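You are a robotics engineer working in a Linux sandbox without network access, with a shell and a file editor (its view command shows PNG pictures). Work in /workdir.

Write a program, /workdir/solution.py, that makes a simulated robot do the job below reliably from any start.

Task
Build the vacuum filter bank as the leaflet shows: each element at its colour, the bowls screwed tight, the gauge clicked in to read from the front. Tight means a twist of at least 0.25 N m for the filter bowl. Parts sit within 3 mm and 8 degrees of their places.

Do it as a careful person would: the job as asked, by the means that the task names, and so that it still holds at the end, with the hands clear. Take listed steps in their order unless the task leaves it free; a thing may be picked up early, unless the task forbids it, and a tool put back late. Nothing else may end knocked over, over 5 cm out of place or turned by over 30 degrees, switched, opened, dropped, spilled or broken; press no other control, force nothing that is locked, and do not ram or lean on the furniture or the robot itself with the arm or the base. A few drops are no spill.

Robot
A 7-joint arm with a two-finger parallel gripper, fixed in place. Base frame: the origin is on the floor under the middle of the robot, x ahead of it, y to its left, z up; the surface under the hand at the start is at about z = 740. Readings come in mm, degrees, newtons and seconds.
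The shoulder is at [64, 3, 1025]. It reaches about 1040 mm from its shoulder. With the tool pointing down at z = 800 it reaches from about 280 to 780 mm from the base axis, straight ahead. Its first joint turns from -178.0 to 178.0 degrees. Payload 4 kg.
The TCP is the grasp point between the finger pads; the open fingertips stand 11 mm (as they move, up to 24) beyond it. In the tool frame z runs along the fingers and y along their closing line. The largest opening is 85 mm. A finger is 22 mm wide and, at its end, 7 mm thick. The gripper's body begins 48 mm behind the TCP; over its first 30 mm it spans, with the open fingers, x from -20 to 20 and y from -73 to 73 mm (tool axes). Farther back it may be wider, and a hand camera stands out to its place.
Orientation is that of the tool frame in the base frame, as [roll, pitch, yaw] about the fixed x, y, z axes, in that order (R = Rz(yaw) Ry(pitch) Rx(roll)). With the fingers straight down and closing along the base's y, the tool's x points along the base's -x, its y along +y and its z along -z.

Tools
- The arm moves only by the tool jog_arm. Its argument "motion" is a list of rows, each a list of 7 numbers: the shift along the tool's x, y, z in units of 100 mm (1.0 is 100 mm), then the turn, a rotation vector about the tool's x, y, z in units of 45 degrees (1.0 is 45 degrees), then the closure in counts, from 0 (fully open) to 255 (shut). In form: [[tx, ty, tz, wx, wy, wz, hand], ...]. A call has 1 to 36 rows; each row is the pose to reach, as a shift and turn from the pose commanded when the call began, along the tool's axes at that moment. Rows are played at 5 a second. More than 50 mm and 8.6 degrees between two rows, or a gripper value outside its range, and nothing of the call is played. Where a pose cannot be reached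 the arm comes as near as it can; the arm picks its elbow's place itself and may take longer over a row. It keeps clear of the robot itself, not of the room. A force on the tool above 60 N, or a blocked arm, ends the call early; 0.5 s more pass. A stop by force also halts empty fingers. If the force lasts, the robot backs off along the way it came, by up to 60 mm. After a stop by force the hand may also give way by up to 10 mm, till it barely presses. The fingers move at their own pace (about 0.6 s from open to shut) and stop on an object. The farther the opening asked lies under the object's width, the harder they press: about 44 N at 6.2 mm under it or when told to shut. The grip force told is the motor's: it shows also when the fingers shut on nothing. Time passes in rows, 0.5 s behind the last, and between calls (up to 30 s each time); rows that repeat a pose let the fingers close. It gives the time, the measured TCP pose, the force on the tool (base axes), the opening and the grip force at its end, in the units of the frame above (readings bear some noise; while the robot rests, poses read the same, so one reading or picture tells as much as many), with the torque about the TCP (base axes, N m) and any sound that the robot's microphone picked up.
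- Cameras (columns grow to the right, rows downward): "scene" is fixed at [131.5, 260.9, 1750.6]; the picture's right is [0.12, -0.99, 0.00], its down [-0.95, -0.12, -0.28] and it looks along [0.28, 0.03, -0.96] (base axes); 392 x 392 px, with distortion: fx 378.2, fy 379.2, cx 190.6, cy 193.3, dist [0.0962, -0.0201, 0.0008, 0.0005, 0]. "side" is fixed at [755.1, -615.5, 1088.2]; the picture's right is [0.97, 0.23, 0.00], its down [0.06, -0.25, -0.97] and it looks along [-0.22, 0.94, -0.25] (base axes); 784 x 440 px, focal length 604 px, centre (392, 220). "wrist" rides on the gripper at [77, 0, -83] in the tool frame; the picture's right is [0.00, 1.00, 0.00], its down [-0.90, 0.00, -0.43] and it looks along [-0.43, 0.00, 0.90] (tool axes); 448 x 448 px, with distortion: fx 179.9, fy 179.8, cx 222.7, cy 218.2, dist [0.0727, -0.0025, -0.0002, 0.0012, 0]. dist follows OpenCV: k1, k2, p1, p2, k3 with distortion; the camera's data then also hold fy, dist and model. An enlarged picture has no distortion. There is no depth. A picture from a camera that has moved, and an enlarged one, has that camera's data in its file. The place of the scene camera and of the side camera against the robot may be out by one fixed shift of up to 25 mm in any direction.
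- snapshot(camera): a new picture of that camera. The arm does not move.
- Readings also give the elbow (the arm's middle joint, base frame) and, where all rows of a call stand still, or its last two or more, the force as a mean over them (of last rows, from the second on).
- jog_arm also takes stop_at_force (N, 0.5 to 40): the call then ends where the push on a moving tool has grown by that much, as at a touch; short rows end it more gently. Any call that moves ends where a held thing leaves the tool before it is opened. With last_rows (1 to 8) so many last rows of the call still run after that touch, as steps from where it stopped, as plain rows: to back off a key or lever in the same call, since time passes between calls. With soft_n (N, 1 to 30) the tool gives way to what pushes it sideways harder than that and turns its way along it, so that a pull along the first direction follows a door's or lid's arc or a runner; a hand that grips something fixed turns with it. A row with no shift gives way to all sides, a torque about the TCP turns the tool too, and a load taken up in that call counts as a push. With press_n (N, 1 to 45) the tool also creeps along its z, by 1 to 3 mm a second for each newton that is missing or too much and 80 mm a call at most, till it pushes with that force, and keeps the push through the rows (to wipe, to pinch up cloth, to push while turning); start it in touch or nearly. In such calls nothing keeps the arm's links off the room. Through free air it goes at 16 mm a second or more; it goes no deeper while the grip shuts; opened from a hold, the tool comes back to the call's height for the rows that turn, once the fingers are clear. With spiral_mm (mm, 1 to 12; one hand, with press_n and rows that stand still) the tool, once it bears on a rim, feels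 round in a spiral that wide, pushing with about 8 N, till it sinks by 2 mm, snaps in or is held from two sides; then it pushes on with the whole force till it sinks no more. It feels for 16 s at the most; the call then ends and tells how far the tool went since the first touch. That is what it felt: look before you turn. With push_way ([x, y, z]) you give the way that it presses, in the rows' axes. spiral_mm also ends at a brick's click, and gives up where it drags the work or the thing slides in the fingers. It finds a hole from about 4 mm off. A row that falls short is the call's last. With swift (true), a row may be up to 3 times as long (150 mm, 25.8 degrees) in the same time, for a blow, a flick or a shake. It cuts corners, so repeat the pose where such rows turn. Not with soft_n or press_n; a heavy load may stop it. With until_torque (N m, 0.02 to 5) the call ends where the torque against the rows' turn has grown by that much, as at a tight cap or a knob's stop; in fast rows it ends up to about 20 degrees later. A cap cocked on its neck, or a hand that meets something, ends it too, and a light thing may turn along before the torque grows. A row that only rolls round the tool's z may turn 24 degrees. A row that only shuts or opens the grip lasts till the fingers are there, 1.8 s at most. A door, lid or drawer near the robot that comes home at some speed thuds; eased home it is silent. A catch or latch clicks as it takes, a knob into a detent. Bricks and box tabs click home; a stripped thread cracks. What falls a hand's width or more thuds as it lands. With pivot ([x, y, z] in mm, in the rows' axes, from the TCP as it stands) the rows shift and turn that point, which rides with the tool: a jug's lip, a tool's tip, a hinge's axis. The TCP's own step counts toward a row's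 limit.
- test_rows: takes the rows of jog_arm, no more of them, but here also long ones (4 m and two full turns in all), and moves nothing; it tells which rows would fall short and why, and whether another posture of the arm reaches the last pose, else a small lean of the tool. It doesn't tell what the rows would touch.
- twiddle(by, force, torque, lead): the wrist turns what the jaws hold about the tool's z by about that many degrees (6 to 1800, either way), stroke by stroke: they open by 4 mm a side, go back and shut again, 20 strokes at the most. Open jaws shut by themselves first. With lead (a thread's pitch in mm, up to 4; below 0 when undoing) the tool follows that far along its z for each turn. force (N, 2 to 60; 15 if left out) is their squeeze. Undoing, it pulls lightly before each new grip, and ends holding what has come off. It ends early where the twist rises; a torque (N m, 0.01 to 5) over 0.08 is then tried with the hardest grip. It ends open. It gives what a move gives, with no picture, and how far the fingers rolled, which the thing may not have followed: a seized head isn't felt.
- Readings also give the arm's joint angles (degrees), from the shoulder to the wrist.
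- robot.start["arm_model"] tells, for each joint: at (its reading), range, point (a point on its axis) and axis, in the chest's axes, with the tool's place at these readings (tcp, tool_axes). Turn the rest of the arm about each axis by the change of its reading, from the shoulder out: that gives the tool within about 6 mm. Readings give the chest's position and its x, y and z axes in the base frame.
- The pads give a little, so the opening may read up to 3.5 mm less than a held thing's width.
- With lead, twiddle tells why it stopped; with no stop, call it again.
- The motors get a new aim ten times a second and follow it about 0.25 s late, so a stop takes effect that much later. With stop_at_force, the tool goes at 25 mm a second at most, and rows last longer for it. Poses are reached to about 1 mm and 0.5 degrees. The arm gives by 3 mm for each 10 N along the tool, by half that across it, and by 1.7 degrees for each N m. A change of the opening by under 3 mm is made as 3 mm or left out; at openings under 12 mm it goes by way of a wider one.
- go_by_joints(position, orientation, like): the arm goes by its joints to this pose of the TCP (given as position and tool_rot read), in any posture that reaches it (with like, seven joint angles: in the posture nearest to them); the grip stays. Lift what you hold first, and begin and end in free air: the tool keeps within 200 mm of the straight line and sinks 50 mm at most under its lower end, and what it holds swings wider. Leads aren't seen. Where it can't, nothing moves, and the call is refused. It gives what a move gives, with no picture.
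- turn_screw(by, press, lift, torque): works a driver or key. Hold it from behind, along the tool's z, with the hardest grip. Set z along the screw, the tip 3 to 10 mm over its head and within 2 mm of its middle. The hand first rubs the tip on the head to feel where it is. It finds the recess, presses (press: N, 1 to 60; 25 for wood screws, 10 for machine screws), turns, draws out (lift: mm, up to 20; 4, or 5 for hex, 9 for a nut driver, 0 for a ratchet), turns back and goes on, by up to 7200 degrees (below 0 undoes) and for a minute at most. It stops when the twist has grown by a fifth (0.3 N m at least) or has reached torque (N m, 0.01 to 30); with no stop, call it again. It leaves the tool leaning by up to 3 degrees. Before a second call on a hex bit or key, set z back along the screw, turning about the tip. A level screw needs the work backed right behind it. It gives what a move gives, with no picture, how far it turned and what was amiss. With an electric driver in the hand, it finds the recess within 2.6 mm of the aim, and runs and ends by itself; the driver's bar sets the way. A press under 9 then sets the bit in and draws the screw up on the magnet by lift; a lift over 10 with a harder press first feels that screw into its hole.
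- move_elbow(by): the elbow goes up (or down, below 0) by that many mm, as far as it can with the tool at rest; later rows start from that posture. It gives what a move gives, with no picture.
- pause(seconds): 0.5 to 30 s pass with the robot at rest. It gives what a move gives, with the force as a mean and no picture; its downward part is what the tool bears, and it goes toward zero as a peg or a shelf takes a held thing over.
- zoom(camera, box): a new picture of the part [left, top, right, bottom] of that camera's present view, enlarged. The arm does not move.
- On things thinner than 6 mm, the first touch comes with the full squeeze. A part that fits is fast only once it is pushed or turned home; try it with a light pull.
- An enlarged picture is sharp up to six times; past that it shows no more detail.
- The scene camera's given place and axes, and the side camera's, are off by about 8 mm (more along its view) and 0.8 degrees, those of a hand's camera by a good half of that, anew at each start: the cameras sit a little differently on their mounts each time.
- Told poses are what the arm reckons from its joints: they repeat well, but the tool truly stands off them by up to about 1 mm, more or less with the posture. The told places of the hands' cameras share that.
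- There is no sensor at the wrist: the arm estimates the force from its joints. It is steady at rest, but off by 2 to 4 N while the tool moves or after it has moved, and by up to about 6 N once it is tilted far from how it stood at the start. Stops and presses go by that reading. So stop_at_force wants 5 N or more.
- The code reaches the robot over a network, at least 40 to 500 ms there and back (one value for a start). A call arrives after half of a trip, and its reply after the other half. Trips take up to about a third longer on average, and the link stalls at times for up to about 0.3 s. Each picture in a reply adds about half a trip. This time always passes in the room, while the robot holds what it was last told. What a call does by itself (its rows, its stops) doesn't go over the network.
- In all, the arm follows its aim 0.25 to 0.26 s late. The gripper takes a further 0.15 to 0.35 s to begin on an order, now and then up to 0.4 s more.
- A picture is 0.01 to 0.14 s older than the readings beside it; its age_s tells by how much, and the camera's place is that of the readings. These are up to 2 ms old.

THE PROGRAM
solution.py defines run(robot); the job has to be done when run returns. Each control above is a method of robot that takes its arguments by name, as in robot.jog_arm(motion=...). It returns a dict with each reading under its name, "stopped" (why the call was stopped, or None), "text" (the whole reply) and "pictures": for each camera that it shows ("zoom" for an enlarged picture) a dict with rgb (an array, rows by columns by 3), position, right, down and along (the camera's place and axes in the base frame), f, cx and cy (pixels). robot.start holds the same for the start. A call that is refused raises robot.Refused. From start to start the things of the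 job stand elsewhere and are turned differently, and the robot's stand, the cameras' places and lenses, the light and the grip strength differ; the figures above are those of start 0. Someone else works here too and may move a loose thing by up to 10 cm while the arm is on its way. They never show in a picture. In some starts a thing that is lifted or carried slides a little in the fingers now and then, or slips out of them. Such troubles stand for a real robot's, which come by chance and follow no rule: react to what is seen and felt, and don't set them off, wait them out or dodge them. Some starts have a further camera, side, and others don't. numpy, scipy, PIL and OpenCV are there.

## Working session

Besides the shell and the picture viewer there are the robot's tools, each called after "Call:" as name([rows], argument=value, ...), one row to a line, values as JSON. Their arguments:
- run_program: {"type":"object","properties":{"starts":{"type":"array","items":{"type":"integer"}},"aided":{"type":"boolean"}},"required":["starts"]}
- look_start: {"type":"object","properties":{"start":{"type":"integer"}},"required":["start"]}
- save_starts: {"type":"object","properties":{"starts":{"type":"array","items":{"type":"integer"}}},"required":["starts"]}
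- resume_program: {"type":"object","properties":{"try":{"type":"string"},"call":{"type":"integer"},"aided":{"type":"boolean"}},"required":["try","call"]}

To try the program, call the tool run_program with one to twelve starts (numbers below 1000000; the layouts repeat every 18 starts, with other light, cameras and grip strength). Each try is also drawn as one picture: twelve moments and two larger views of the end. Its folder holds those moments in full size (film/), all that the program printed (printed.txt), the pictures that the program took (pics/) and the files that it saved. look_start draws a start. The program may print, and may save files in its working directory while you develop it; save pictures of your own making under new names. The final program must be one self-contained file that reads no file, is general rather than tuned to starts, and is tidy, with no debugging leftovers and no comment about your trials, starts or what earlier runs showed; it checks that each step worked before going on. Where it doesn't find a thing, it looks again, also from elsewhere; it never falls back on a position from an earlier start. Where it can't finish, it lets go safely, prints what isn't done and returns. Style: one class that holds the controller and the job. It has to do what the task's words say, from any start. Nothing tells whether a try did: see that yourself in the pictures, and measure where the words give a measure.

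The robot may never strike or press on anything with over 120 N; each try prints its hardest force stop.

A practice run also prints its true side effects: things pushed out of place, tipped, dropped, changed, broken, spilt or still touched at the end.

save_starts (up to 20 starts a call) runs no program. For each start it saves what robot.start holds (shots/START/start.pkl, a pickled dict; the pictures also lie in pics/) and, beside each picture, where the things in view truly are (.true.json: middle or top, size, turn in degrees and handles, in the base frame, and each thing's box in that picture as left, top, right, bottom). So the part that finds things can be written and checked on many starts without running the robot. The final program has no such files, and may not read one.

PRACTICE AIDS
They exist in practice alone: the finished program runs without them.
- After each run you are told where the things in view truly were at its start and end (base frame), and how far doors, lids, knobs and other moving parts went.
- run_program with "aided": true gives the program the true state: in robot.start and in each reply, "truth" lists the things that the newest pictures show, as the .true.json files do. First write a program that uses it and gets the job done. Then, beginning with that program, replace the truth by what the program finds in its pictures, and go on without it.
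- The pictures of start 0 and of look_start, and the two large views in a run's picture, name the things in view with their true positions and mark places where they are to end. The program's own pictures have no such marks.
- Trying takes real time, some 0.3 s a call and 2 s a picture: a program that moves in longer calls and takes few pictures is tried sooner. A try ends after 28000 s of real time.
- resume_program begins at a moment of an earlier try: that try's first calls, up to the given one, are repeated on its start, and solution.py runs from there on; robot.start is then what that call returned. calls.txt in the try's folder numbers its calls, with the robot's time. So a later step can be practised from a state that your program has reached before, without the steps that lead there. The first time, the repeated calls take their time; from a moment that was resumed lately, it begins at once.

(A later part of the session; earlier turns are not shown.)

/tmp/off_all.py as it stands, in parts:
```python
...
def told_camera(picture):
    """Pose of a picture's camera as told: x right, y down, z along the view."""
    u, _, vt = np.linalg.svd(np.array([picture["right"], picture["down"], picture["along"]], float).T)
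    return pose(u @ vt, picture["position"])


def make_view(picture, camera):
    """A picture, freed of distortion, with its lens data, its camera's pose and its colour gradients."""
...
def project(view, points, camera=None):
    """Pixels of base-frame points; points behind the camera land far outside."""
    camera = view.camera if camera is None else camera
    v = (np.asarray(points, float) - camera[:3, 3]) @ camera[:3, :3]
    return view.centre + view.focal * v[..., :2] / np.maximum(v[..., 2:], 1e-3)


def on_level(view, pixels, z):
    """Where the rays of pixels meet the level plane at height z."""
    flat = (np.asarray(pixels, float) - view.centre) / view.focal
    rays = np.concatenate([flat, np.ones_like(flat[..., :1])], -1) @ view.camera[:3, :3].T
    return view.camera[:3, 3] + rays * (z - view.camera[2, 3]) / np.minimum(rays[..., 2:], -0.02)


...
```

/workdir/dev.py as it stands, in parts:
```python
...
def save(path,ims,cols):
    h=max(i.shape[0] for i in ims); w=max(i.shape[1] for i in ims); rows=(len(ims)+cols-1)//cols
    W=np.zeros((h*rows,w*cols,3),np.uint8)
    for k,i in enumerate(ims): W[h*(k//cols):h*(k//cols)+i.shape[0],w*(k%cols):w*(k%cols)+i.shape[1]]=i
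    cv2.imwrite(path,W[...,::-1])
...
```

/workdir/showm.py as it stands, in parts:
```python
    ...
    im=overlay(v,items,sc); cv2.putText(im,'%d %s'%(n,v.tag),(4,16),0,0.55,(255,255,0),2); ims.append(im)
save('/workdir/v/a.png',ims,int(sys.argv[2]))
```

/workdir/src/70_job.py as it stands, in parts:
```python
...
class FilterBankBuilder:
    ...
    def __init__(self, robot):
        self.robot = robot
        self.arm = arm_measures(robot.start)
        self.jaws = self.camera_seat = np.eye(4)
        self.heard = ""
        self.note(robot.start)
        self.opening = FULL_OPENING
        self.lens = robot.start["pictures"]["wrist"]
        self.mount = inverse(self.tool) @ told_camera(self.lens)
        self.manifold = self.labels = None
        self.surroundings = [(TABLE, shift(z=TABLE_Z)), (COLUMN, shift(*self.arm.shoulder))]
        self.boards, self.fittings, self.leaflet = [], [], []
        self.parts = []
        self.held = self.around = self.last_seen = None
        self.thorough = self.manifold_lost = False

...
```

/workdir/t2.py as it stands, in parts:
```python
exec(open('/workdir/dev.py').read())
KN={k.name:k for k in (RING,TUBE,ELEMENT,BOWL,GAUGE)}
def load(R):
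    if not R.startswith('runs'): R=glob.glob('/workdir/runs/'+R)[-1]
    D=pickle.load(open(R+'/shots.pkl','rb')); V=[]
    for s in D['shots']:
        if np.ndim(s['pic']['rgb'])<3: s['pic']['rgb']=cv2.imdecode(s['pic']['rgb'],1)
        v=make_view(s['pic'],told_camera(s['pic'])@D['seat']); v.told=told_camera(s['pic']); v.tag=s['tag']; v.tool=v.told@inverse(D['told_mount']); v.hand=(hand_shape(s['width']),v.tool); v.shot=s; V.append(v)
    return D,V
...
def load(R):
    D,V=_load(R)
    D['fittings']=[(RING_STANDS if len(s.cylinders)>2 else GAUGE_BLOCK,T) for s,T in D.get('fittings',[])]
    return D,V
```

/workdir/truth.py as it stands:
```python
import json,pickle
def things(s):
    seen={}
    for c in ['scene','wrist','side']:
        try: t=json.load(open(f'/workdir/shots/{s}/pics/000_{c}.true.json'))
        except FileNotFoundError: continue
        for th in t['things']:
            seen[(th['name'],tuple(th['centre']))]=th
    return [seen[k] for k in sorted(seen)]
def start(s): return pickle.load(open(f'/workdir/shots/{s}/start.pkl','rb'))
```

```bash
cd /workdir; ls runs/040_start0/film | head -20; python3 - <<'E'
import pickle,numpy as np
for s in range(18):
    d=pickle.load(open(f'/workdir/shots/{s}/start.pkl','rb')); print(s,d['position'],d['tool_rot'],d['joint angles'],d['chest position'])
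print(d['arm_model'])
E
```

```text
00_0s.png
01_50s.png
02_94s.png
03_124s.png
04_158s.png
05_204s.png
06_242s.png
07_306s.png
08_364s.png
09_427s.png
10_531s.png
11_614s.png
0 [459.9, -17.1, 1054.6] [-180.0, 0.1, 180.0] [124.4, -44.0, 80.8, 91.7, 43.5, 95.0, 137.8] [0.0, -0.1, 1024.8]
1 [447.2, -28.8, 1032.7] [180.0, 0.0, 180.0] [121.1, -45.4, 79.7, 96.9, 44.6, 92.4, 136.7] [0.2, 0.1, 1024.8]
2 [57.0, 456.0, 990.7] [-180.0, 0.0, 180.0] [88.5, 22.8, -2.5, 88.2, 1.0, 69.0, 88.9] [-0.1, -0.1, 1024.7]
3 [440.9, 129.9, 1063.2] [179.9, 0.0, 179.9] [-24.5, 23.9, -63.9, 87.0, 21.5, 82.4, 139.7] [-0.1, -0.1, 1025.0]
4 [26.0, 458.6, 1016.4] [-179.8, 0.0, 179.9] [93.3, 22.2, -1.2, 84.1, 0.5, 73.8, 85.4] [-0.1, 0.2, 1024.8]
5 [457.0, 93.5, 1098.1] [-179.9, 0.1, 179.9] [-31.2, 26.5, -71.0, 80.5, 25.1, 90.1, 142.3] [0.1, 0.1, 1024.7]
6 [383.0, 200.5, 1077.7] [-179.9, 0.1, 179.9] [6.3, 11.9, -31.7, 89.2, 6.4, 80.7, 141.4] [-0.2, -0.1, 1024.7]
7 [127.1, 441.9, 997.6] [-180.0, 0.0, 180.0] [77.9, 21.4, -4.7, 89.1, 1.8, 69.6, 97.1] [-0.1, -0.1, 1024.8]
8 [469.2, 48.8, 1054.2] [180.0, 0.0, 180.0] [-33.1, 24.2, -59.2, 86.7, 20.8, 81.0, 152.9] [0.1, -0.2, 1025.0]
9 [266.3, -325.9, 1076.4] [179.9, 0.0, 180.0] [-56.4, 10.4, 1.8, 89.3, -0.3, 80.4, -121.8] [0.0, 0.0, 1024.9]
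10 [448.3, 104.2, 1047.0] [179.9, 0.1, 180.0] [-33.9, 42.2, -92.6, 89.5, 42.3, 92.0, 122.2] [-0.1, -0.1, 1024.8]
11 [451.6, 301.8, 993.1] [-180.0, -0.1, -180.0] [31.0, 28.2, -10.4, 79.7, 5.1, 72.6, 138.3] [0.0, -0.0, 1024.7]
12 [44.0, 473.2, 998.3] [180.0, 0.0, -180.0] [91.7, 24.6, 0.0, 83.8, 0.0, 71.6, 88.2] [0.1, -0.1, 1024.8]
13 [435.5, 240.5, 993.3] [180.0, 0.0, -180.0] [14.7, 23.6, -25.9, 89.2, 10.7, 69.6, 137.6] [-0.0, -0.1, 1024.8]
14 [540.8, 46.3, 1005.9] [180.0, -0.1, -180.0] [-24.9, 35.3, -53.6, 79.5, 28.2, 79.3, 151.2] [0.0, 0.1, 1024.7]
15 [338.4, 312.1, 990.8] [179.9, 0.0, -180.0] [47.5, 17.9, -0.7, 95.5, 0.2, 66.5, 131.8] [-0.1, 0.0, 1024.7]
16 [303.1, -321.1, 1075.4] [180.0, 0.0, -179.9] [-52.4, 12.7, 0.8, 86.6, -0.2, 80.8, -126.7] [-0.1, -0.1, 1024.8]
17 [538.0, -78.4, 1024.9] [-180.0, 0.0, -179.9] [15.9, 28.2, 41.4, 79.2, -18.5, 79.4, -154.5] [0.1, 0.1, 1024.8]
{'at': [15.9, 28.17, 41.45, 79.23, -18.5, 79.44, -154.46], 'range': [[-175.0, 175.0], [-126.0, 126.0], [-175.0, 175.0], [2.0, 145.0], [-175.0, 175.0], [-117.0, 117.0], [-175.0, 175.0]], 'point': [[60.0, 0.0, -128.4], [61.5, -5.2, 0.0], [158.7, 15.9, 185.5], [256.5, 48.7, 368.9], [443.7, -33.9, 328.9], [537.8, -78.6, 309.5], [537.9, -78.5, 142.0]], 'axis': [[0.0, 0.0, 1.0], [-0.274, 0.9617, 0.0], [-0.454, -0.1293, -0.8816], [0.3559, 0.8808, -0.3125], [-0.8873, 0.4234, 0.1828], [0.4306, 0.9026, -0.0004], [-0.0003, 0.0006, 1.0]], 'slides': [False, False, False, False, False, False, False], 'tcp': [537.9, -78.6, 0.0], 'tool_axes': [[-1.0, -0.0006, -0.0003], [-0.0006, 1.0, -0.0006], [0.0003, -0.0006, -1.0]]}
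```

View /workdir/runs/040_start0/film.png

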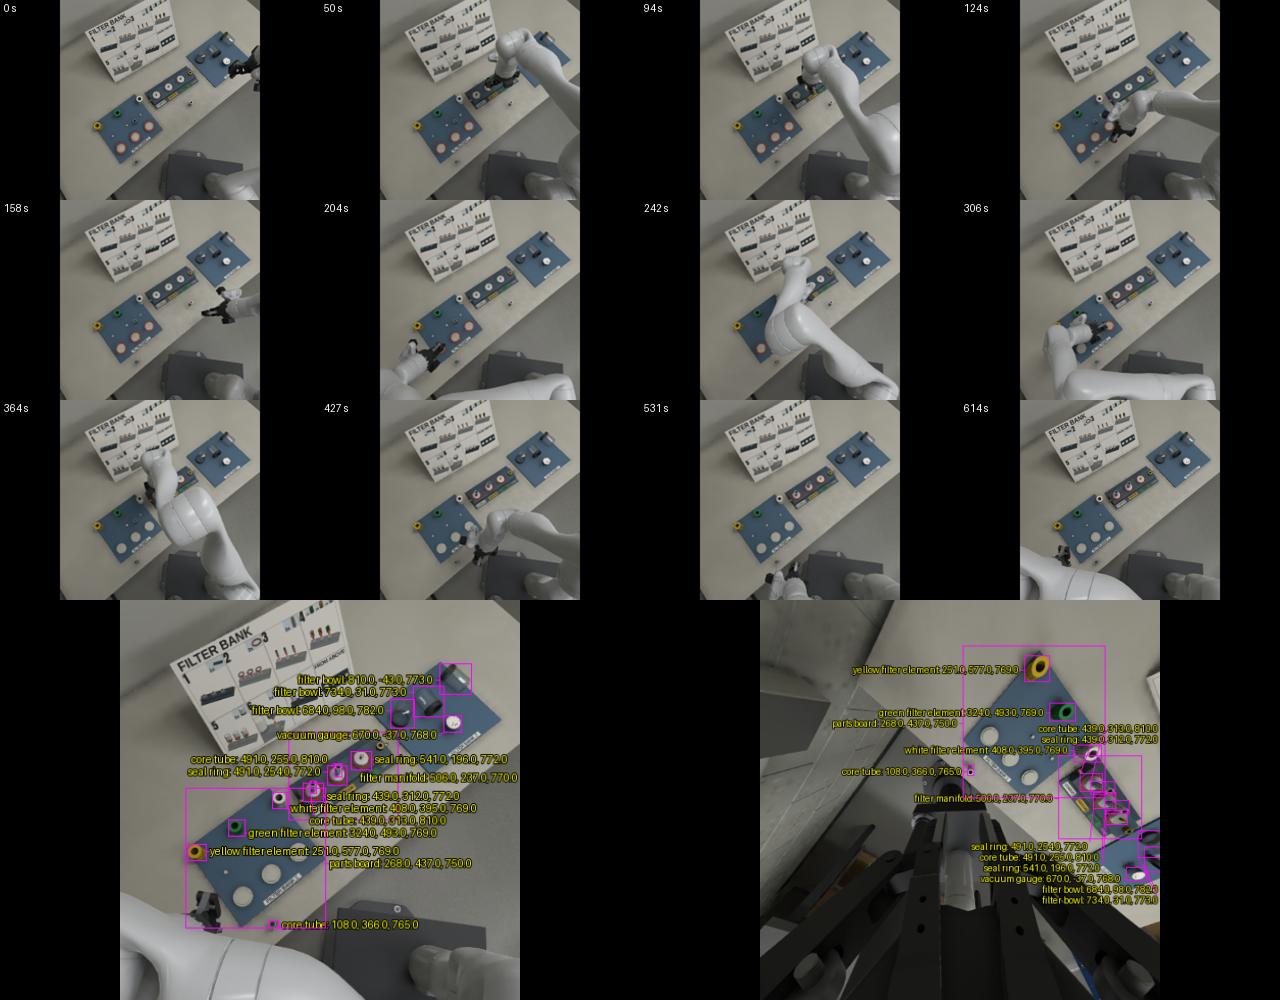

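```bash
cd /workdir; python3 - <<'E'
exec(open('/workdir/dev.py').read())
import truth
ims=[]
for s in (0,2,9,12):
    d=truth.start(s); p=d['pictures']['scene']; v=make_view(p,told_camera(p))
    im=cv2.resize(np.clip(v.rgb*1.7,0,255).astype(np.uint8),None,fx=1.7,fy=1.7,interpolation=cv2.INTER_CUBIC)
    for x in range(-200,301,100):
        for y in range(-300,301,100):
            u=project(v,np.array([x,y,880.]))*1.7
            if np.abs(u).max()<2000: cv2.circle(im,tuple(int(k) for k in u),2,(255,0,255),-1); cv2.putText(im,'%d,%d'%(x,y),tuple(int(k) for k in u),0,0.35,(255,255,0),1)
    ims.append(im); print(s,p['position'],list(d['pictures']))
save('/workdir/v/a.png',ims,2)
E
```

```text
0 [ 131.5  260.9 1750.6] ['scene', 'wrist', 'side']
2 [ 171.3  296.5 1819.9] ['scene', 'wrist', 'side']
9 [ 684.2 -180.6 1773.3] ['scene', 'wrist', 'side']
12 [ 154.5  295.9 1770.1] ['scene', 'wrist', 'side']
```

View /workdir/v/a.png

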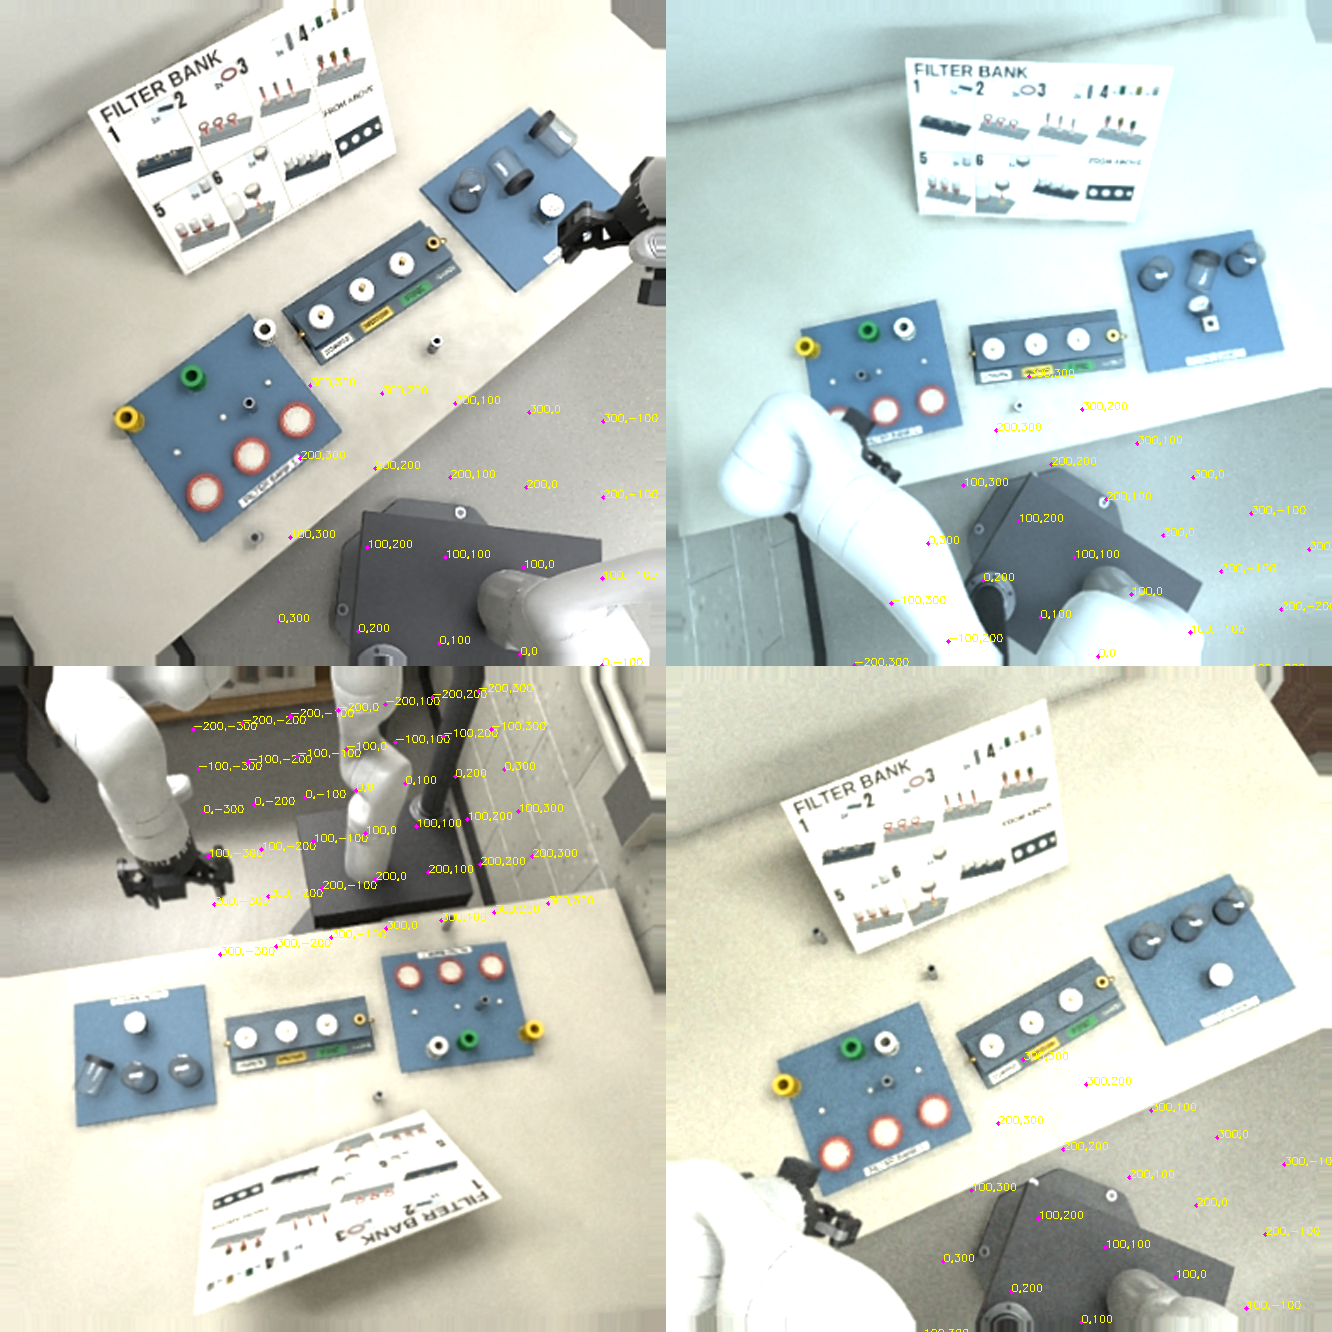

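```bash
cd /workdir; python3 - <<'E'
exec(open('/workdir/dev.py').read())
import truth
rays=[]
for s,px in ((2,(324,598)),(12,(339,656)),(9,(428,146)),(0,(378,665))):
    p=truth.start(s)['pictures']['scene']; v=make_view(p,told_camera(p)); print(s,[on_level(v,np.array(px)/1.7,z).round()[:2].tolist() for z in (700,740,780)])
p=truth.start(9)['pictures']['scene']; v=make_view(p,told_camera(p))
for px in ((318,250),(468,225),(297,152),(462,20)): print([on_level(v,np.array(px)/1.7,z).round()[:2].tolist() for z in (740,1100,1300)])
E
grep -v "confirm\|track\| hold \|ref moved\|print:" runs/040_start9/log.txt | cut -c1-200 | awk 'NR<=75'
```

```text
2 [[-52.0, 156.0], [-44.0, 161.0], [-36.0, 166.0]]
12 [[-77.0, 174.0], [-68.0, 179.0], [-60.0, 183.0]]
9 [[-52.0, 190.0], [-24.0, 176.0], [3.0, 163.0]]
0 [[-68.0, 154.0], [-60.0, 158.0], [-53.0, 162.0]]
[[187.0, -108.0], [360.0, -133.0], [456.0, -147.0]]
[[182.0, 216.0], [357.0, 78.0], [454.0, 1.0]]
[[-57.0, -115.0], [201.0, -138.0], [345.0, -151.0]]
[[-363.0, 339.0], [2.0, 158.0], [205.0, 57.0]]
[   0 c0 #-1] unfold
[  78 c18 #7] seat [3.1, -0.6, -4.6] [-0.0, -0.3, 0.1] manifold [410.2, -195.1, 739.9] [0.1, 0.1, 90.0]
[  80 c20 #8] jaws -0.23
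[  88 c23 #9]    q [29, -48, 23, 119, 46, 101, -78] [-75, 253, 1121, 0, -28, -1]
[  88 c24 #10] unfold
[ 105 c29 #11] leaflet [(array([ 162., -261.]), 89)]
[ 137 c37 #14]    q [-33, 21, -38, 137, -25, 31, 55] [27, 267, 867, 24, -9, 9]
[ 137 c38 #15] unfold
[ 148 c42 #16] examine seal ring [338. 204. 761.] -> ([337.6, 203.6, 760.5], 'tilt', 0.0, 0.84, None, False)
[ 159 c46 #18] examine seal ring [335. 119. 762.] -> ([334.7, 118.8, 760.5], 'tilt', 0.0, 0.89, None, False)
[ 169 c50 #20] examine seal ring [331.  33. 758.] -> ([331.8, 33.9, 760.5], 'tilt', 0.0, 0.82, None, False)
[ 182 c54 #22] examine core tube [415. 159. 771.] -> ([414.3, 159.1, 773.0], 'tilt', 0.0, 0.73, None, False)
[ 192 c58 #24] examine core tube [556. -72. 762.] -> ([554.7, -71.7, 765.0], 'tilt', 0.0, 0.73, None, False)
[ 204 c62 #26] examine core tube [234. 138. 764.] -> ([235.2, 137.0, 765.0], 'tilt', 0.0, 0.69, None, False)
[ 218 c66 #28] examine filter element [480. 113. 769.] -> ([480.8, 113.8, 769.0], 'tilt', 0.0, 0.75, 2, False)
[ 229 c70 #30] examine filter element [483.  55. 772.] -> ([484.5, 54.7, 769.0], 'tilt', 0.0, 0.74, 0, False)
[ 247 c74 #32] examine filter bowl [ 435. -585.  776.] -> ([435.2, -585.6, 772.6], 'tilt', 91.2, 0.61, None, False)
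[ 252 c76 #33] examine filter bowl [ 447. -500.  785.] -> None
[ 259 c80 #35] examine filter bowl [ 453. -418.  780.] -> ([453.0, -414.5, 782.2], 'tilt', 0.0, 0.62, None, False)
[ 280 c84 #37] examine vacuum gauge [ 347. -499.  764.] -> ([348.3, -499.4, 769.1], 'tilt', 0.0, 0.86, None, -89.8)
[ 300 c92 #41] examine filter element [ 185. -258.  756.] -> None
[ 305 c94 #42] examine filter element [299.  -5. 764.] -> None
[ 309 c96 #43] examine filter element [ 298. -381.  764.] -> None
[ 322 c100 #45] examine filter bowl [ 403. -486.  782.] -> ([401.5, -486.4, 782.2], 'tilt', 0.0, 0.62, None, False)
[ 344 c107 #48]    q [92, 40, 61, 116, -17, 35, 0] [33, 415, 862, -24, -9, -7]
[ 344 c108 #49] examine filter element [482. 238. 770.] -> None
[ 350 c110 #50] examine filter element [178. 318. 757.] -> None
[ 354 c112 #51] examine filter element [190. 435. 757.] -> None
[ 377 c120 #55] examine filter element [ 708. -358.  755.] -> None
[ 383 c122 #56] examine filter element [499.   5. 764.] -> None
[ 387 c124 #57] examine filter element [ 500. -390.  764.] -> None
[ 421 c135 #62] examine filter element [172. 422. 756.] -> None
[ 427 c136 #62]    q [10, 44, -62, 117, 24, 34, -5] [70, 399, 862, 23, -10, 6]
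[ 427 c137 #63] unfold
[ 439 c141 #64] examine filter element [172. 464. 757.] -> None
[ 439 c141 #64] survey: boards [(False, array([ 399., -499.])), (False, array([401., 117.]))] lacking [0, 0, 1, 0, 0]
[ 439 c141 #64] checkpoint 141 seal ring
[ 439 c141 #64] == install seal ring 0
[ 439 c141 #64] grip seal ring at [338. 204. 758.] stance [41, 358, 778, -28, 15, -28] lean 0.0 w 9.0 True 0.0s
[ 486 c162 #69] measure seal ring 0 True 0.66 [0.4, -0.2, -0.3] [0.1, 0.3, -0.0]
[ 486 c162 #69] == install seal ring 1
[ 486 c162 #69] grip seal ring at [335. 119. 758.] stance [18, 317, 778, 26, 18, 35] lean 0.0 w 9.0 True 0.0s
[ 528 c180 #73]    ! [410.7, -219.5, 796.8] F [0.0, 1.0, 0.9] w 43.5 stopped in row 15: TOUCH
[ 529 c182 #74] measure seal ring 1 True 0.55 [0.1, 0.1, -0.8] [0.1, 0.5, -0.0]
[ 529 c182 #74] == install seal ring 2
[ 529 c182 #74] grip seal ring at [332.  34. 758.] stance [2, 293, 778, 25, 20, 39] lean 0.0 w 9.0 True 0.0s
[ 568 c200 #78]    ! [409.2, -142.6, 796.7] F [0.5, 1.4, 1.3] w 43.5 stopped in row 15: TOUCH
[ 569 c202 #79] measure seal ring 2 False 0.44 [0.1, 0.1, -0.9] [-1.2, -0.5, 0.0]
[ 582 c208 #80] measure seal ring 2 True 0.77 [0.2, -0.4, 0.1] [0.2, 0.3, -0.0]
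[ 582 c208 #80] checkpoint 208 core tube
[ 582 c208 #80] == install core tube 0
[ 582 c208 #80] grip core tube at [414. 159. 748.] stance [24, 388, 799, 0, 0, 7] lean 0 w 16.0 True 0.3s
[ 614 c222 #84]    ! [411.2, -296.5, 836.7] F [-0.1, -0.3, 0.8] w 15.9 stopped in row 16: TOUCH
[ 614 c222 #84] lower core tube calls 3 at [0.3, -0.2, -0.5]
[ 618 c225 #85] measure core tube 0 True 0.7 [-0.0, 0.0, -0.6] [0.0, 0.3, -0.0]
[ 618 c225 #85] == install core tube 1
[ 618 c225 #85] grip core tube at [555. -72. 740.] stance [-8, 500, 791, 0, 0, 1] lean 0 w 16.0 True 0.2s
[ 648 c239 #89]    ! [411.6, -220.4, 836.7] F [-0.2, 0.0, 1.7] w 14.8 stopped in row 15: TOUCH
[ 648 c239 #89] lower core tube calls 3 at [0.4, 0.6, -0.6]
[ 652 c242 #90] measure core tube 1 True 0.7 [-0.2, -0.0, -1.1] [0.2, -0.2, 0.0]
[ 652 c242 #90] == install core tube 2
[ 652 c242 #90] grip core tube at [235. 137. 740.] stance [38, 230, 790, 1, 30, -1] lean 30 w 16.0 False 0.4s
[ 669 c249 #92] set_down core tube
[ 679 c253 #93]    ! [476.7, 207.2, 797.1] F [0.7, 1.3, 0.4] w 15.1 stopped in row 14: TOUCH
[ 690 c259 #95] examine core tube [470. 205. 773.] -> ([469.7, 204.6, 773.0], 'tilt', 0.0, 0.77, None, False)
[ 690 c259 #95] grip core tube at [470. 205. 748.] stance [27, 458, 799, 0, 0, -5] lean 0 w 16.0 True 0.2s
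[ 723 c273 #99] lower core tube calls 3 at [0.4, 0.4, 0.2]
[ 727 c276 #100] measure core tube 2 True 0.68 [-0.1, 0.1, 0.4] [-0.0, -0.8, 0.0]
[ 727 c276 #100] checkpoint 276 filter element
[ 727 c276 #100] == install filter element 0
[ 727 c276 #100] grip filter element at [485.  55. 748.] stance [7, 428, 792, 0, 0, 29] lean 0 w 32.9 True 0.2s
[ 749 c285 #103] measure core tube 0 True 0.78 [-0.0, 0.1, -1.2] [-0.3, -0.1, 0.0]
[ 762 c288 #103] lower filter element calls 3 at [-0.4, 0.6, 0.4]
[ 766 c291 #104] measure filter element 0 True 0.68 [-0.2, -0.1, 1.2] [0.5, 0.1, -0.0]
[ 766 c291 #104] == install filter element 1
```

```bash
cd /workdir; grep -v "confirm\|track\| hold \|ref moved\|print:" runs/040_start9/log.txt | cut -c1-200 | awk 'NR>75' | head -12; echo ....; for s in 3 7; do echo == $s; grep -v "confirm\|track\| hold \|ref moved\|print:\|twist by\|torque grew\|measure .* True" runs/040_start$s/log.txt | cut -c1-190 | awk '/examine filter bowl/ && NR<40 || /TROUBLE/ {print; next} /== install filter bowl/{f=1} f{print}' | head -60; done
```

```text
[ 779 c297 #107] examine filter element [484. 273. 754.] -> ([483.9, 272.3, 756.2], 'tilt', 90.0, 0.71, 1, False)
[ 779 c297 #107] survey: boards [(False, array([ 399., -499.])), (False, array([401., 117.]))] lacking [0, 0, 0, 0, 0]
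[ 779 c297 #107] grip filter element at [485. 293. 756.] stance [34, 512, 769, -12, 9, 54] lean 75 w 32.9 False 0.2s
[ 797 c304 #109] set_down filter element
[ 803 c305 #109]    ! [474.9, 229.7, 911.1] F [-0.8, 0.5, 0.5] w 31.6 the wrist leant on something, up to 41 N | stops so far: 1 | stopped in row 25: the arm was blocked (hand on something outside); t
[ 803 c305 #109] !! TROUBLE in install : a move ended early (stopped in row 25: the arm was blocked (hand on something outside); the commanded pose is now the measured one)
[ 803 c305 #109] == install filter element 1
[ 803 c305 #109] set_down filter element
[ 804 c306 #109]    ! [474.3, 226.5, 912.6] F [-0.6, 0.6, 0.3] w 31.6 the wrist leant on something, up to 24 N | stops so far: 2 | stopped in row 3: the arm was blocked; the commanded pose is now the 
[ 804 c306 #109] !! TROUBLE in install : a move ended early (stopped in row 3: the arm was blocked; the commanded pose is now the measured one)
[ 804 c306 #109] == install filter element 1
[ 804 c306 #109] set_down filter element
....
== 3
[ 212 c66 #31] examine filter bowl [759. 131. 786.] -> ([759.2, 132.0, 782.2], 'tilt', 0.0, 0.63, None, False)
[ 221 c70 #33] examine filter bowl [818.  73. 779.] -> ([821.5, 74.0, 782.2], 'tilt', 0.0, 0.66, None, False)
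[ 231 c74 #35] examine filter bowl [717. 198. 773.] -> ([715.4, 198.0, 773.5], 'tilt', 91.3, 0.62, None, False)
[ 679 c258 #86] == install filter bowl 0
[ 679 c258 #86] grip filter bowl at [759. 132. 748.] stance [11, 709, 807, -6, -14, -25] lean 15 w 49.0 False 0.5s
[ 700 c266 #88] set_down filter bowl
[ 710 c270 #89]    ! [643.8, 365.5, 800.0] F [-1.5, -0.2, 0.1] w 48.8 stopped in row 13: TOUCH
[ 721 c276 #91] examine filter bowl [645. 368. 774.] -> ([646.0, 366.9, 774.2], 'tilt', 0.0, 0.62, None, False)
[ 721 c276 #91] grip filter bowl at [646. 367. 740.] stance [32, 692, 799, 0, 0, 1] lean 0 w 49.0 True 0.1s
[ 753 c288 #94]    ! [445.2, 379.8, 840.9] F [-0.2, -0.3, -0.2] w 49.2 stopped in row 10: TOUCH
[ 753 c288 #94] lower filter bowl calls 3 at [-0.2, 0.1, -5.1]
[ 848 c318 #94] screwed 1103.7
[ 852 c320 #94] == install filter bowl 1
[ 852 c320 #94] grip filter bowl at [821.  74. 748.] stance [6, 762, 807, 2, -15, 7] lean 15 w 49.0 False 0.2s
[ 873 c328 #96] set_down filter bowl
[ 882 c332 #97]    ! [767.5, 48.4, 807.3] F [0.3, -0.2, 1.2] w 48.5 stopped in row 14: TOUCH
[ 893 c338 #99] examine filter bowl [770.  50. 782.] -> ([770.3, 48.5, 782.2], 'tilt', 0.0, 0.65, None, False)
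[ 893 c338 #99] grip filter bowl at [770.  48. 748.] stance [4, 709, 807, 1, -15, 3] lean 15 w 49.0 False 0.2s
[ 912 c345 #101] set_down filter bowl
[ 932 c355 #104] examine filter bowl [770.  50. 782.] -> ([770.6, 48.8, 782.2], 'tilt', 0.0, 0.63, None, False)
[ 932 c355 #104] grip filter bowl at [771.  49. 748.] stance [4, 709, 807, -1, -15, -5] lean 15 w 49.0 False 0.1s
[ 950 c362 #106] set_down filter bowl
[ 959 c366 #107]    ! [767.3, 49.1, 807.6] F [-0.9, 0.6, 0.7] w 49.2 stopped in row 14: TOUCH
[ 970 c372 #109] examine filter bowl [770.  50. 782.] -> ([769.8, 48.7, 782.2], 'tilt', 0.0, 0.59, None, False)
[ 970 c372 #109] grip filter bowl at [770.  49. 748.] stance [4, 708, 807, 2, -15, 6] lean 15 w 49.0 False 0.1s
[ 988 c379 #111] set_down filter bowl
[1009 c389 #114] examine filter bowl [770.  50. 782.] -> ([770.3, 49.0, 782.2], 'tilt', 0.0, 0.67, None, False)
[1009 c389 #114] !! TROUBLE in install : the filter bowl does not come to stand within reach
[1013 c390 #114] == install filter bowl 1
[1013 c390 #114] grip filter bowl at [770.  49. 748.] stance [4, 709, 807, -1, -15, -5] lean 15 w 49.0 False 0.2s
[1028 c397 #116] set_down filter bowl
[1036 c401 #117]    ! [767.4, 48.5, 807.0] F [-2.3, 1.0, 1.0] w 49.2 stopped in row 13: TOUCH
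[1047 c407 #119] examine filter bowl [770.  50. 782.] -> ([770.0, 48.7, 782.2], 'tilt', 0.0, 0.64, None, False)
[1047 c407 #119] grip filter bowl at [770.  49. 748.] stance [4, 709, 807, -2, -15, -6] lean 15 w 49.0 False 0.1s
[1065 c414 #121] set_down filter bowl
[1085 c424 #124] examine filter bowl [770.  50. 782.] -> ([770.4, 48.6, 782.2], 'tilt', 0.0, 0.67, None, False)
[1085 c424 #124] grip filter bowl at [770.  49. 748.] stance [4, 709, 807, -1, -15, -2] lean 15 w 49.0 False 0.1s
[1102 c431 #126] set_down filter bowl
[1112 c435 #127]    ! [766.2, 48.9, 807.9] F [-0.2, 0.0, 0.5] w 49.2 stopped in row 14: TOUCH
[1122 c441 #129] examine filter bowl [770.  50. 782.] -> ([769.9, 48.8, 782.2], 'tilt', 0.0, 0.61, None, False)
[1122 c441 #129] grip filter bowl at [770.  49. 748.] stance [4, 708, 807, -1, -15, -4] lean 15 w 49.0 False 0.1s
[1141 c448 #131] set_down filter bowl
[1161 c458 #134] examine filter bowl [770.  50. 782.] -> ([770.0, 48.3, 782.2], 'tilt', 0.0, 0.65, None, False)
[1161 c458 #134] !! TROUBLE in install : the filter bowl does not come to stand within reach
[1166 c459 #134] == install filter bowl 1
[1166 c459 #134] grip filter bowl at [770.  48. 748.] stance [4, 709, 807, 0, -15, 2] lean 15 w 49.0 False 0.1s
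[1181 c466 #136] set_down filter bowl
[1201 c476 #139] examine filter bowl [770.  50. 782.] -> ([770.2, 49.1, 782.2], 'tilt', 0.0, 0.67, None, False)
[1201 c476 #139] grip filter bowl at [770.  49. 748.] stance [4, 709, 807, -2, -15, -6] lean 15 w 49.0 False 0.1s
[1219 c483 #141] set_down filter bowl
[1228 c487 #142]    ! [767.1, 48.4, 807.4] F [0.7, 0.3, 0.6] w 48.8 stopped in row 14: TOUCH
[1238 c493 #144] examine filter bowl [770.  50. 782.] -> ([770.4, 48.6, 782.2], 'tilt', 0.0, 0.61, None, False)
[1238 c493 #144] grip filter bowl at [770.  49. 748.] stance [4, 709, 807, -1, -15, -6] lean 15 w 49.0 False 0.2s
[1257 c500 #146] set_down filter bowl
[1266 c504 #147]    ! [767.0, 49.1, 807.6] F [1.1, 0.2, 0.7] w 49.2 stopped in row 13: TOUCH
[1276 c510 #149] examine filter bowl [770.  50. 782.] -> ([770.1, 49.3, 782.2], 'tilt', 0.0, 0.67, None, False)
[1276 c510 #149] grip filter bowl at [770.  49. 748.] stance [4, 709, 807, -1, -15, -2] lean 15 w 49.0 False 0.1s
[1294 c517 #151] set_down filter bowl
[1303 c521 #152]    ! [767.1, 48.2, 807.9] F [0.3, -0.3, 1.1] w 48.8 stopped in row 13: TOUCH
[1313 c527 #154] examine filter bowl [770.  50. 782.] -> ([770.0, 48.4, 782.2], 'tilt', 0.0, 0.62, None, False)
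== 7
[ 213 c66 #31] examine filter bowl [742. 114. 786.] -> ([742.1, 115.1, 782.2], 'tilt', 0.0, 0.64, None, False)
[ 224 c70 #33] examine filter bowl [801.  60. 780.] -> ([804.9, 57.9, 782.2], 'tilt', 0.0, 0.67, None, False)
[ 234 c74 #35] examine filter bowl [681. 169. 779.] -> ([679.5, 172.7, 782.2], 'tilt', 0.0, 0.61, None, False)
[ 366 c109 #50] !! TROUBLE in survey : a move ended early (out of reach)
[ 857 c311 #103] == install filter bowl 0
[ 857 c311 #103] grip filter bowl at [742. 115. 748.] stance [10, 692, 807, 0, 0, -4] lean 0 w 49.0 True 0.1s
[ 891 c323 #106]    ! [433.6, 372.8, 840.7] F [-0.2, -0.9, 1.6] w 49.2 stopped in row 7: TOUCH
[ 891 c323 #106] lower filter bowl calls 3 at [0.3, -0.8, -6.3]
[ 988 c353 #106] screwed 1092.2
[ 992 c355 #106] == install filter bowl 1
[ 992 c355 #106] grip filter bowl at [805.  58. 748.] stance [4, 744, 807, 0, -15, 1] lean 15 w 49.0 False 0.1s
[1012 c363 #108] set_down filter bowl
[1023 c367 #109]    ! [723.1, 75.1, 808.7] F [-1.2, -0.6, 1.1] w 48.4 stopped in row 15: TOUCH
[1034 c373 #111] examine filter bowl [733.  75. 782.] -> None
[1034 c373 #111] grip filter bowl at [680. 173. 748.] stance [16, 643, 807, 0, 0, 2] lean 0 w 49.0 True 0.1s
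[1068 c385 #114]    ! [485.1, 316.1, 840.6] F [-0.7, 0.9, 1.6] w 48.8 stopped in row 7: TOUCH
[1068 c385 #114] lower filter bowl calls 3 at [-0.2, 0.1, -5.4]
[1169 c415 #114] screwed 1094.0
[1173 c417 #114] == install filter bowl 2
[1203 c426 #118]    q [13, 65, -90, 104, 54, 61, -33] [73, 457, 899, 23, -10, 6]
[1203 c427 #119] unfold
[1215 c431 #120] examine filter bowl [163. 522. 784.] -> None
[1222 c433 #121] examine filter bowl [297. 176. 765.] -> None
[1246 c443 #126] examine filter bowl [161. 524. 782.] -> None
[1284 c455 #132] examine filter bowl [220. 459. 781.] -> None
[1293 c459 #134] examine filter bowl [160. 522. 779.] -> None
[1303 c463 #136] examine filter bowl [279. 401. 782.] -> None
[1320 c469 #139] survey: boards [(True, array([268., 508.])), (False, array([705.,  75.]))] lacking [0, 0, 0, 1, 1]
[1355 c481 #145] examine filter bowl [279. 400. 780.] -> None
[1365 c485 #147] examine filter bowl [219. 461. 779.] -> None
[1374 c489 #149] examine filter bowl [414. 384. 797.] -> None
[1379 c491 #150] examine filter bowl [296. 175. 764.] -> None
[1388 c495 #152] examine filter bowl [159. 523. 778.] -> None
[1399 c499 #154] examine filter bowl [592. 214. 799.] -> None
[1418 c503 #156] examine vacuum gauge [226. 465. 768.] -> None
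[1429 c507 #158] examine vacuum gauge [280. 409. 767.] -> None
[1440 c511 #160] examine vacuum gauge [168. 520. 767.] -> None
[1450 c515 #162] examine vacuum gauge [295. 390. 768.] -> None
[1475 c525 #167] examine filter bowl [159. 523. 777.] -> None
[1485 c529 #169] examine filter bowl [281. 400. 780.] -> None
[1502 c533 #171] examine vacuum gauge [159. 527. 768.] -> None
[1512 c537 #173] examine vacuum gauge [274. 417. 768.] -> None
[1522 c541 #175] examine vacuum gauge [215. 471. 766.] -> None
[1547 c549 #179] examine vacuum gauge [703.  84. 765.] -> None
[1572 c557 #183] examine filter bowl [221. 465. 777.] -> None
[1582 c561 #185] examine filter bowl [283. 404. 778.] -> None
[1591 c565 #187] examine filter bowl [159. 522. 779.] -> None
[1610 c569 #189] examine vacuum gauge [276. 399. 768.] -> None
[1620 c573 #191] examine vacuum gauge [222. 457. 763.] -> None
[1630 c577 #193] examine vacuum gauge [160. 514. 766.] -> None
[1646 c583 #196] survey: boards [(True, array([268., 508.])), (False, array([705.,  75.]))] lacking [0, 0, 0, 1, 1]
[1646 c583 #196] !! TROUBLE in install : no filter bowl is to be seen
[1646 c583 #196] == install filter bowl 2
[1688 c595 #202] examine filter bowl [222. 463. 783.] -> None
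[1715 c605 #207] examine filter bowl [160. 523. 781.] -> None
[1753 c617 #213] examine filter bowl [220. 460. 779.] -> None
[1765 c621 #215] examine filter bowl [279. 401. 782.] -> None
[1774 c625 #217] examine filter bowl [161. 518. 782.] -> None
[1791 c631 #220] survey: boards [(True, array([268., 508.])), (False, array([705.,  75.]))] lacking [0, 0, 0, 1, 1]
[1807 c635 #222] examine vacuum gauge [614. 226. 769.] -> None
```

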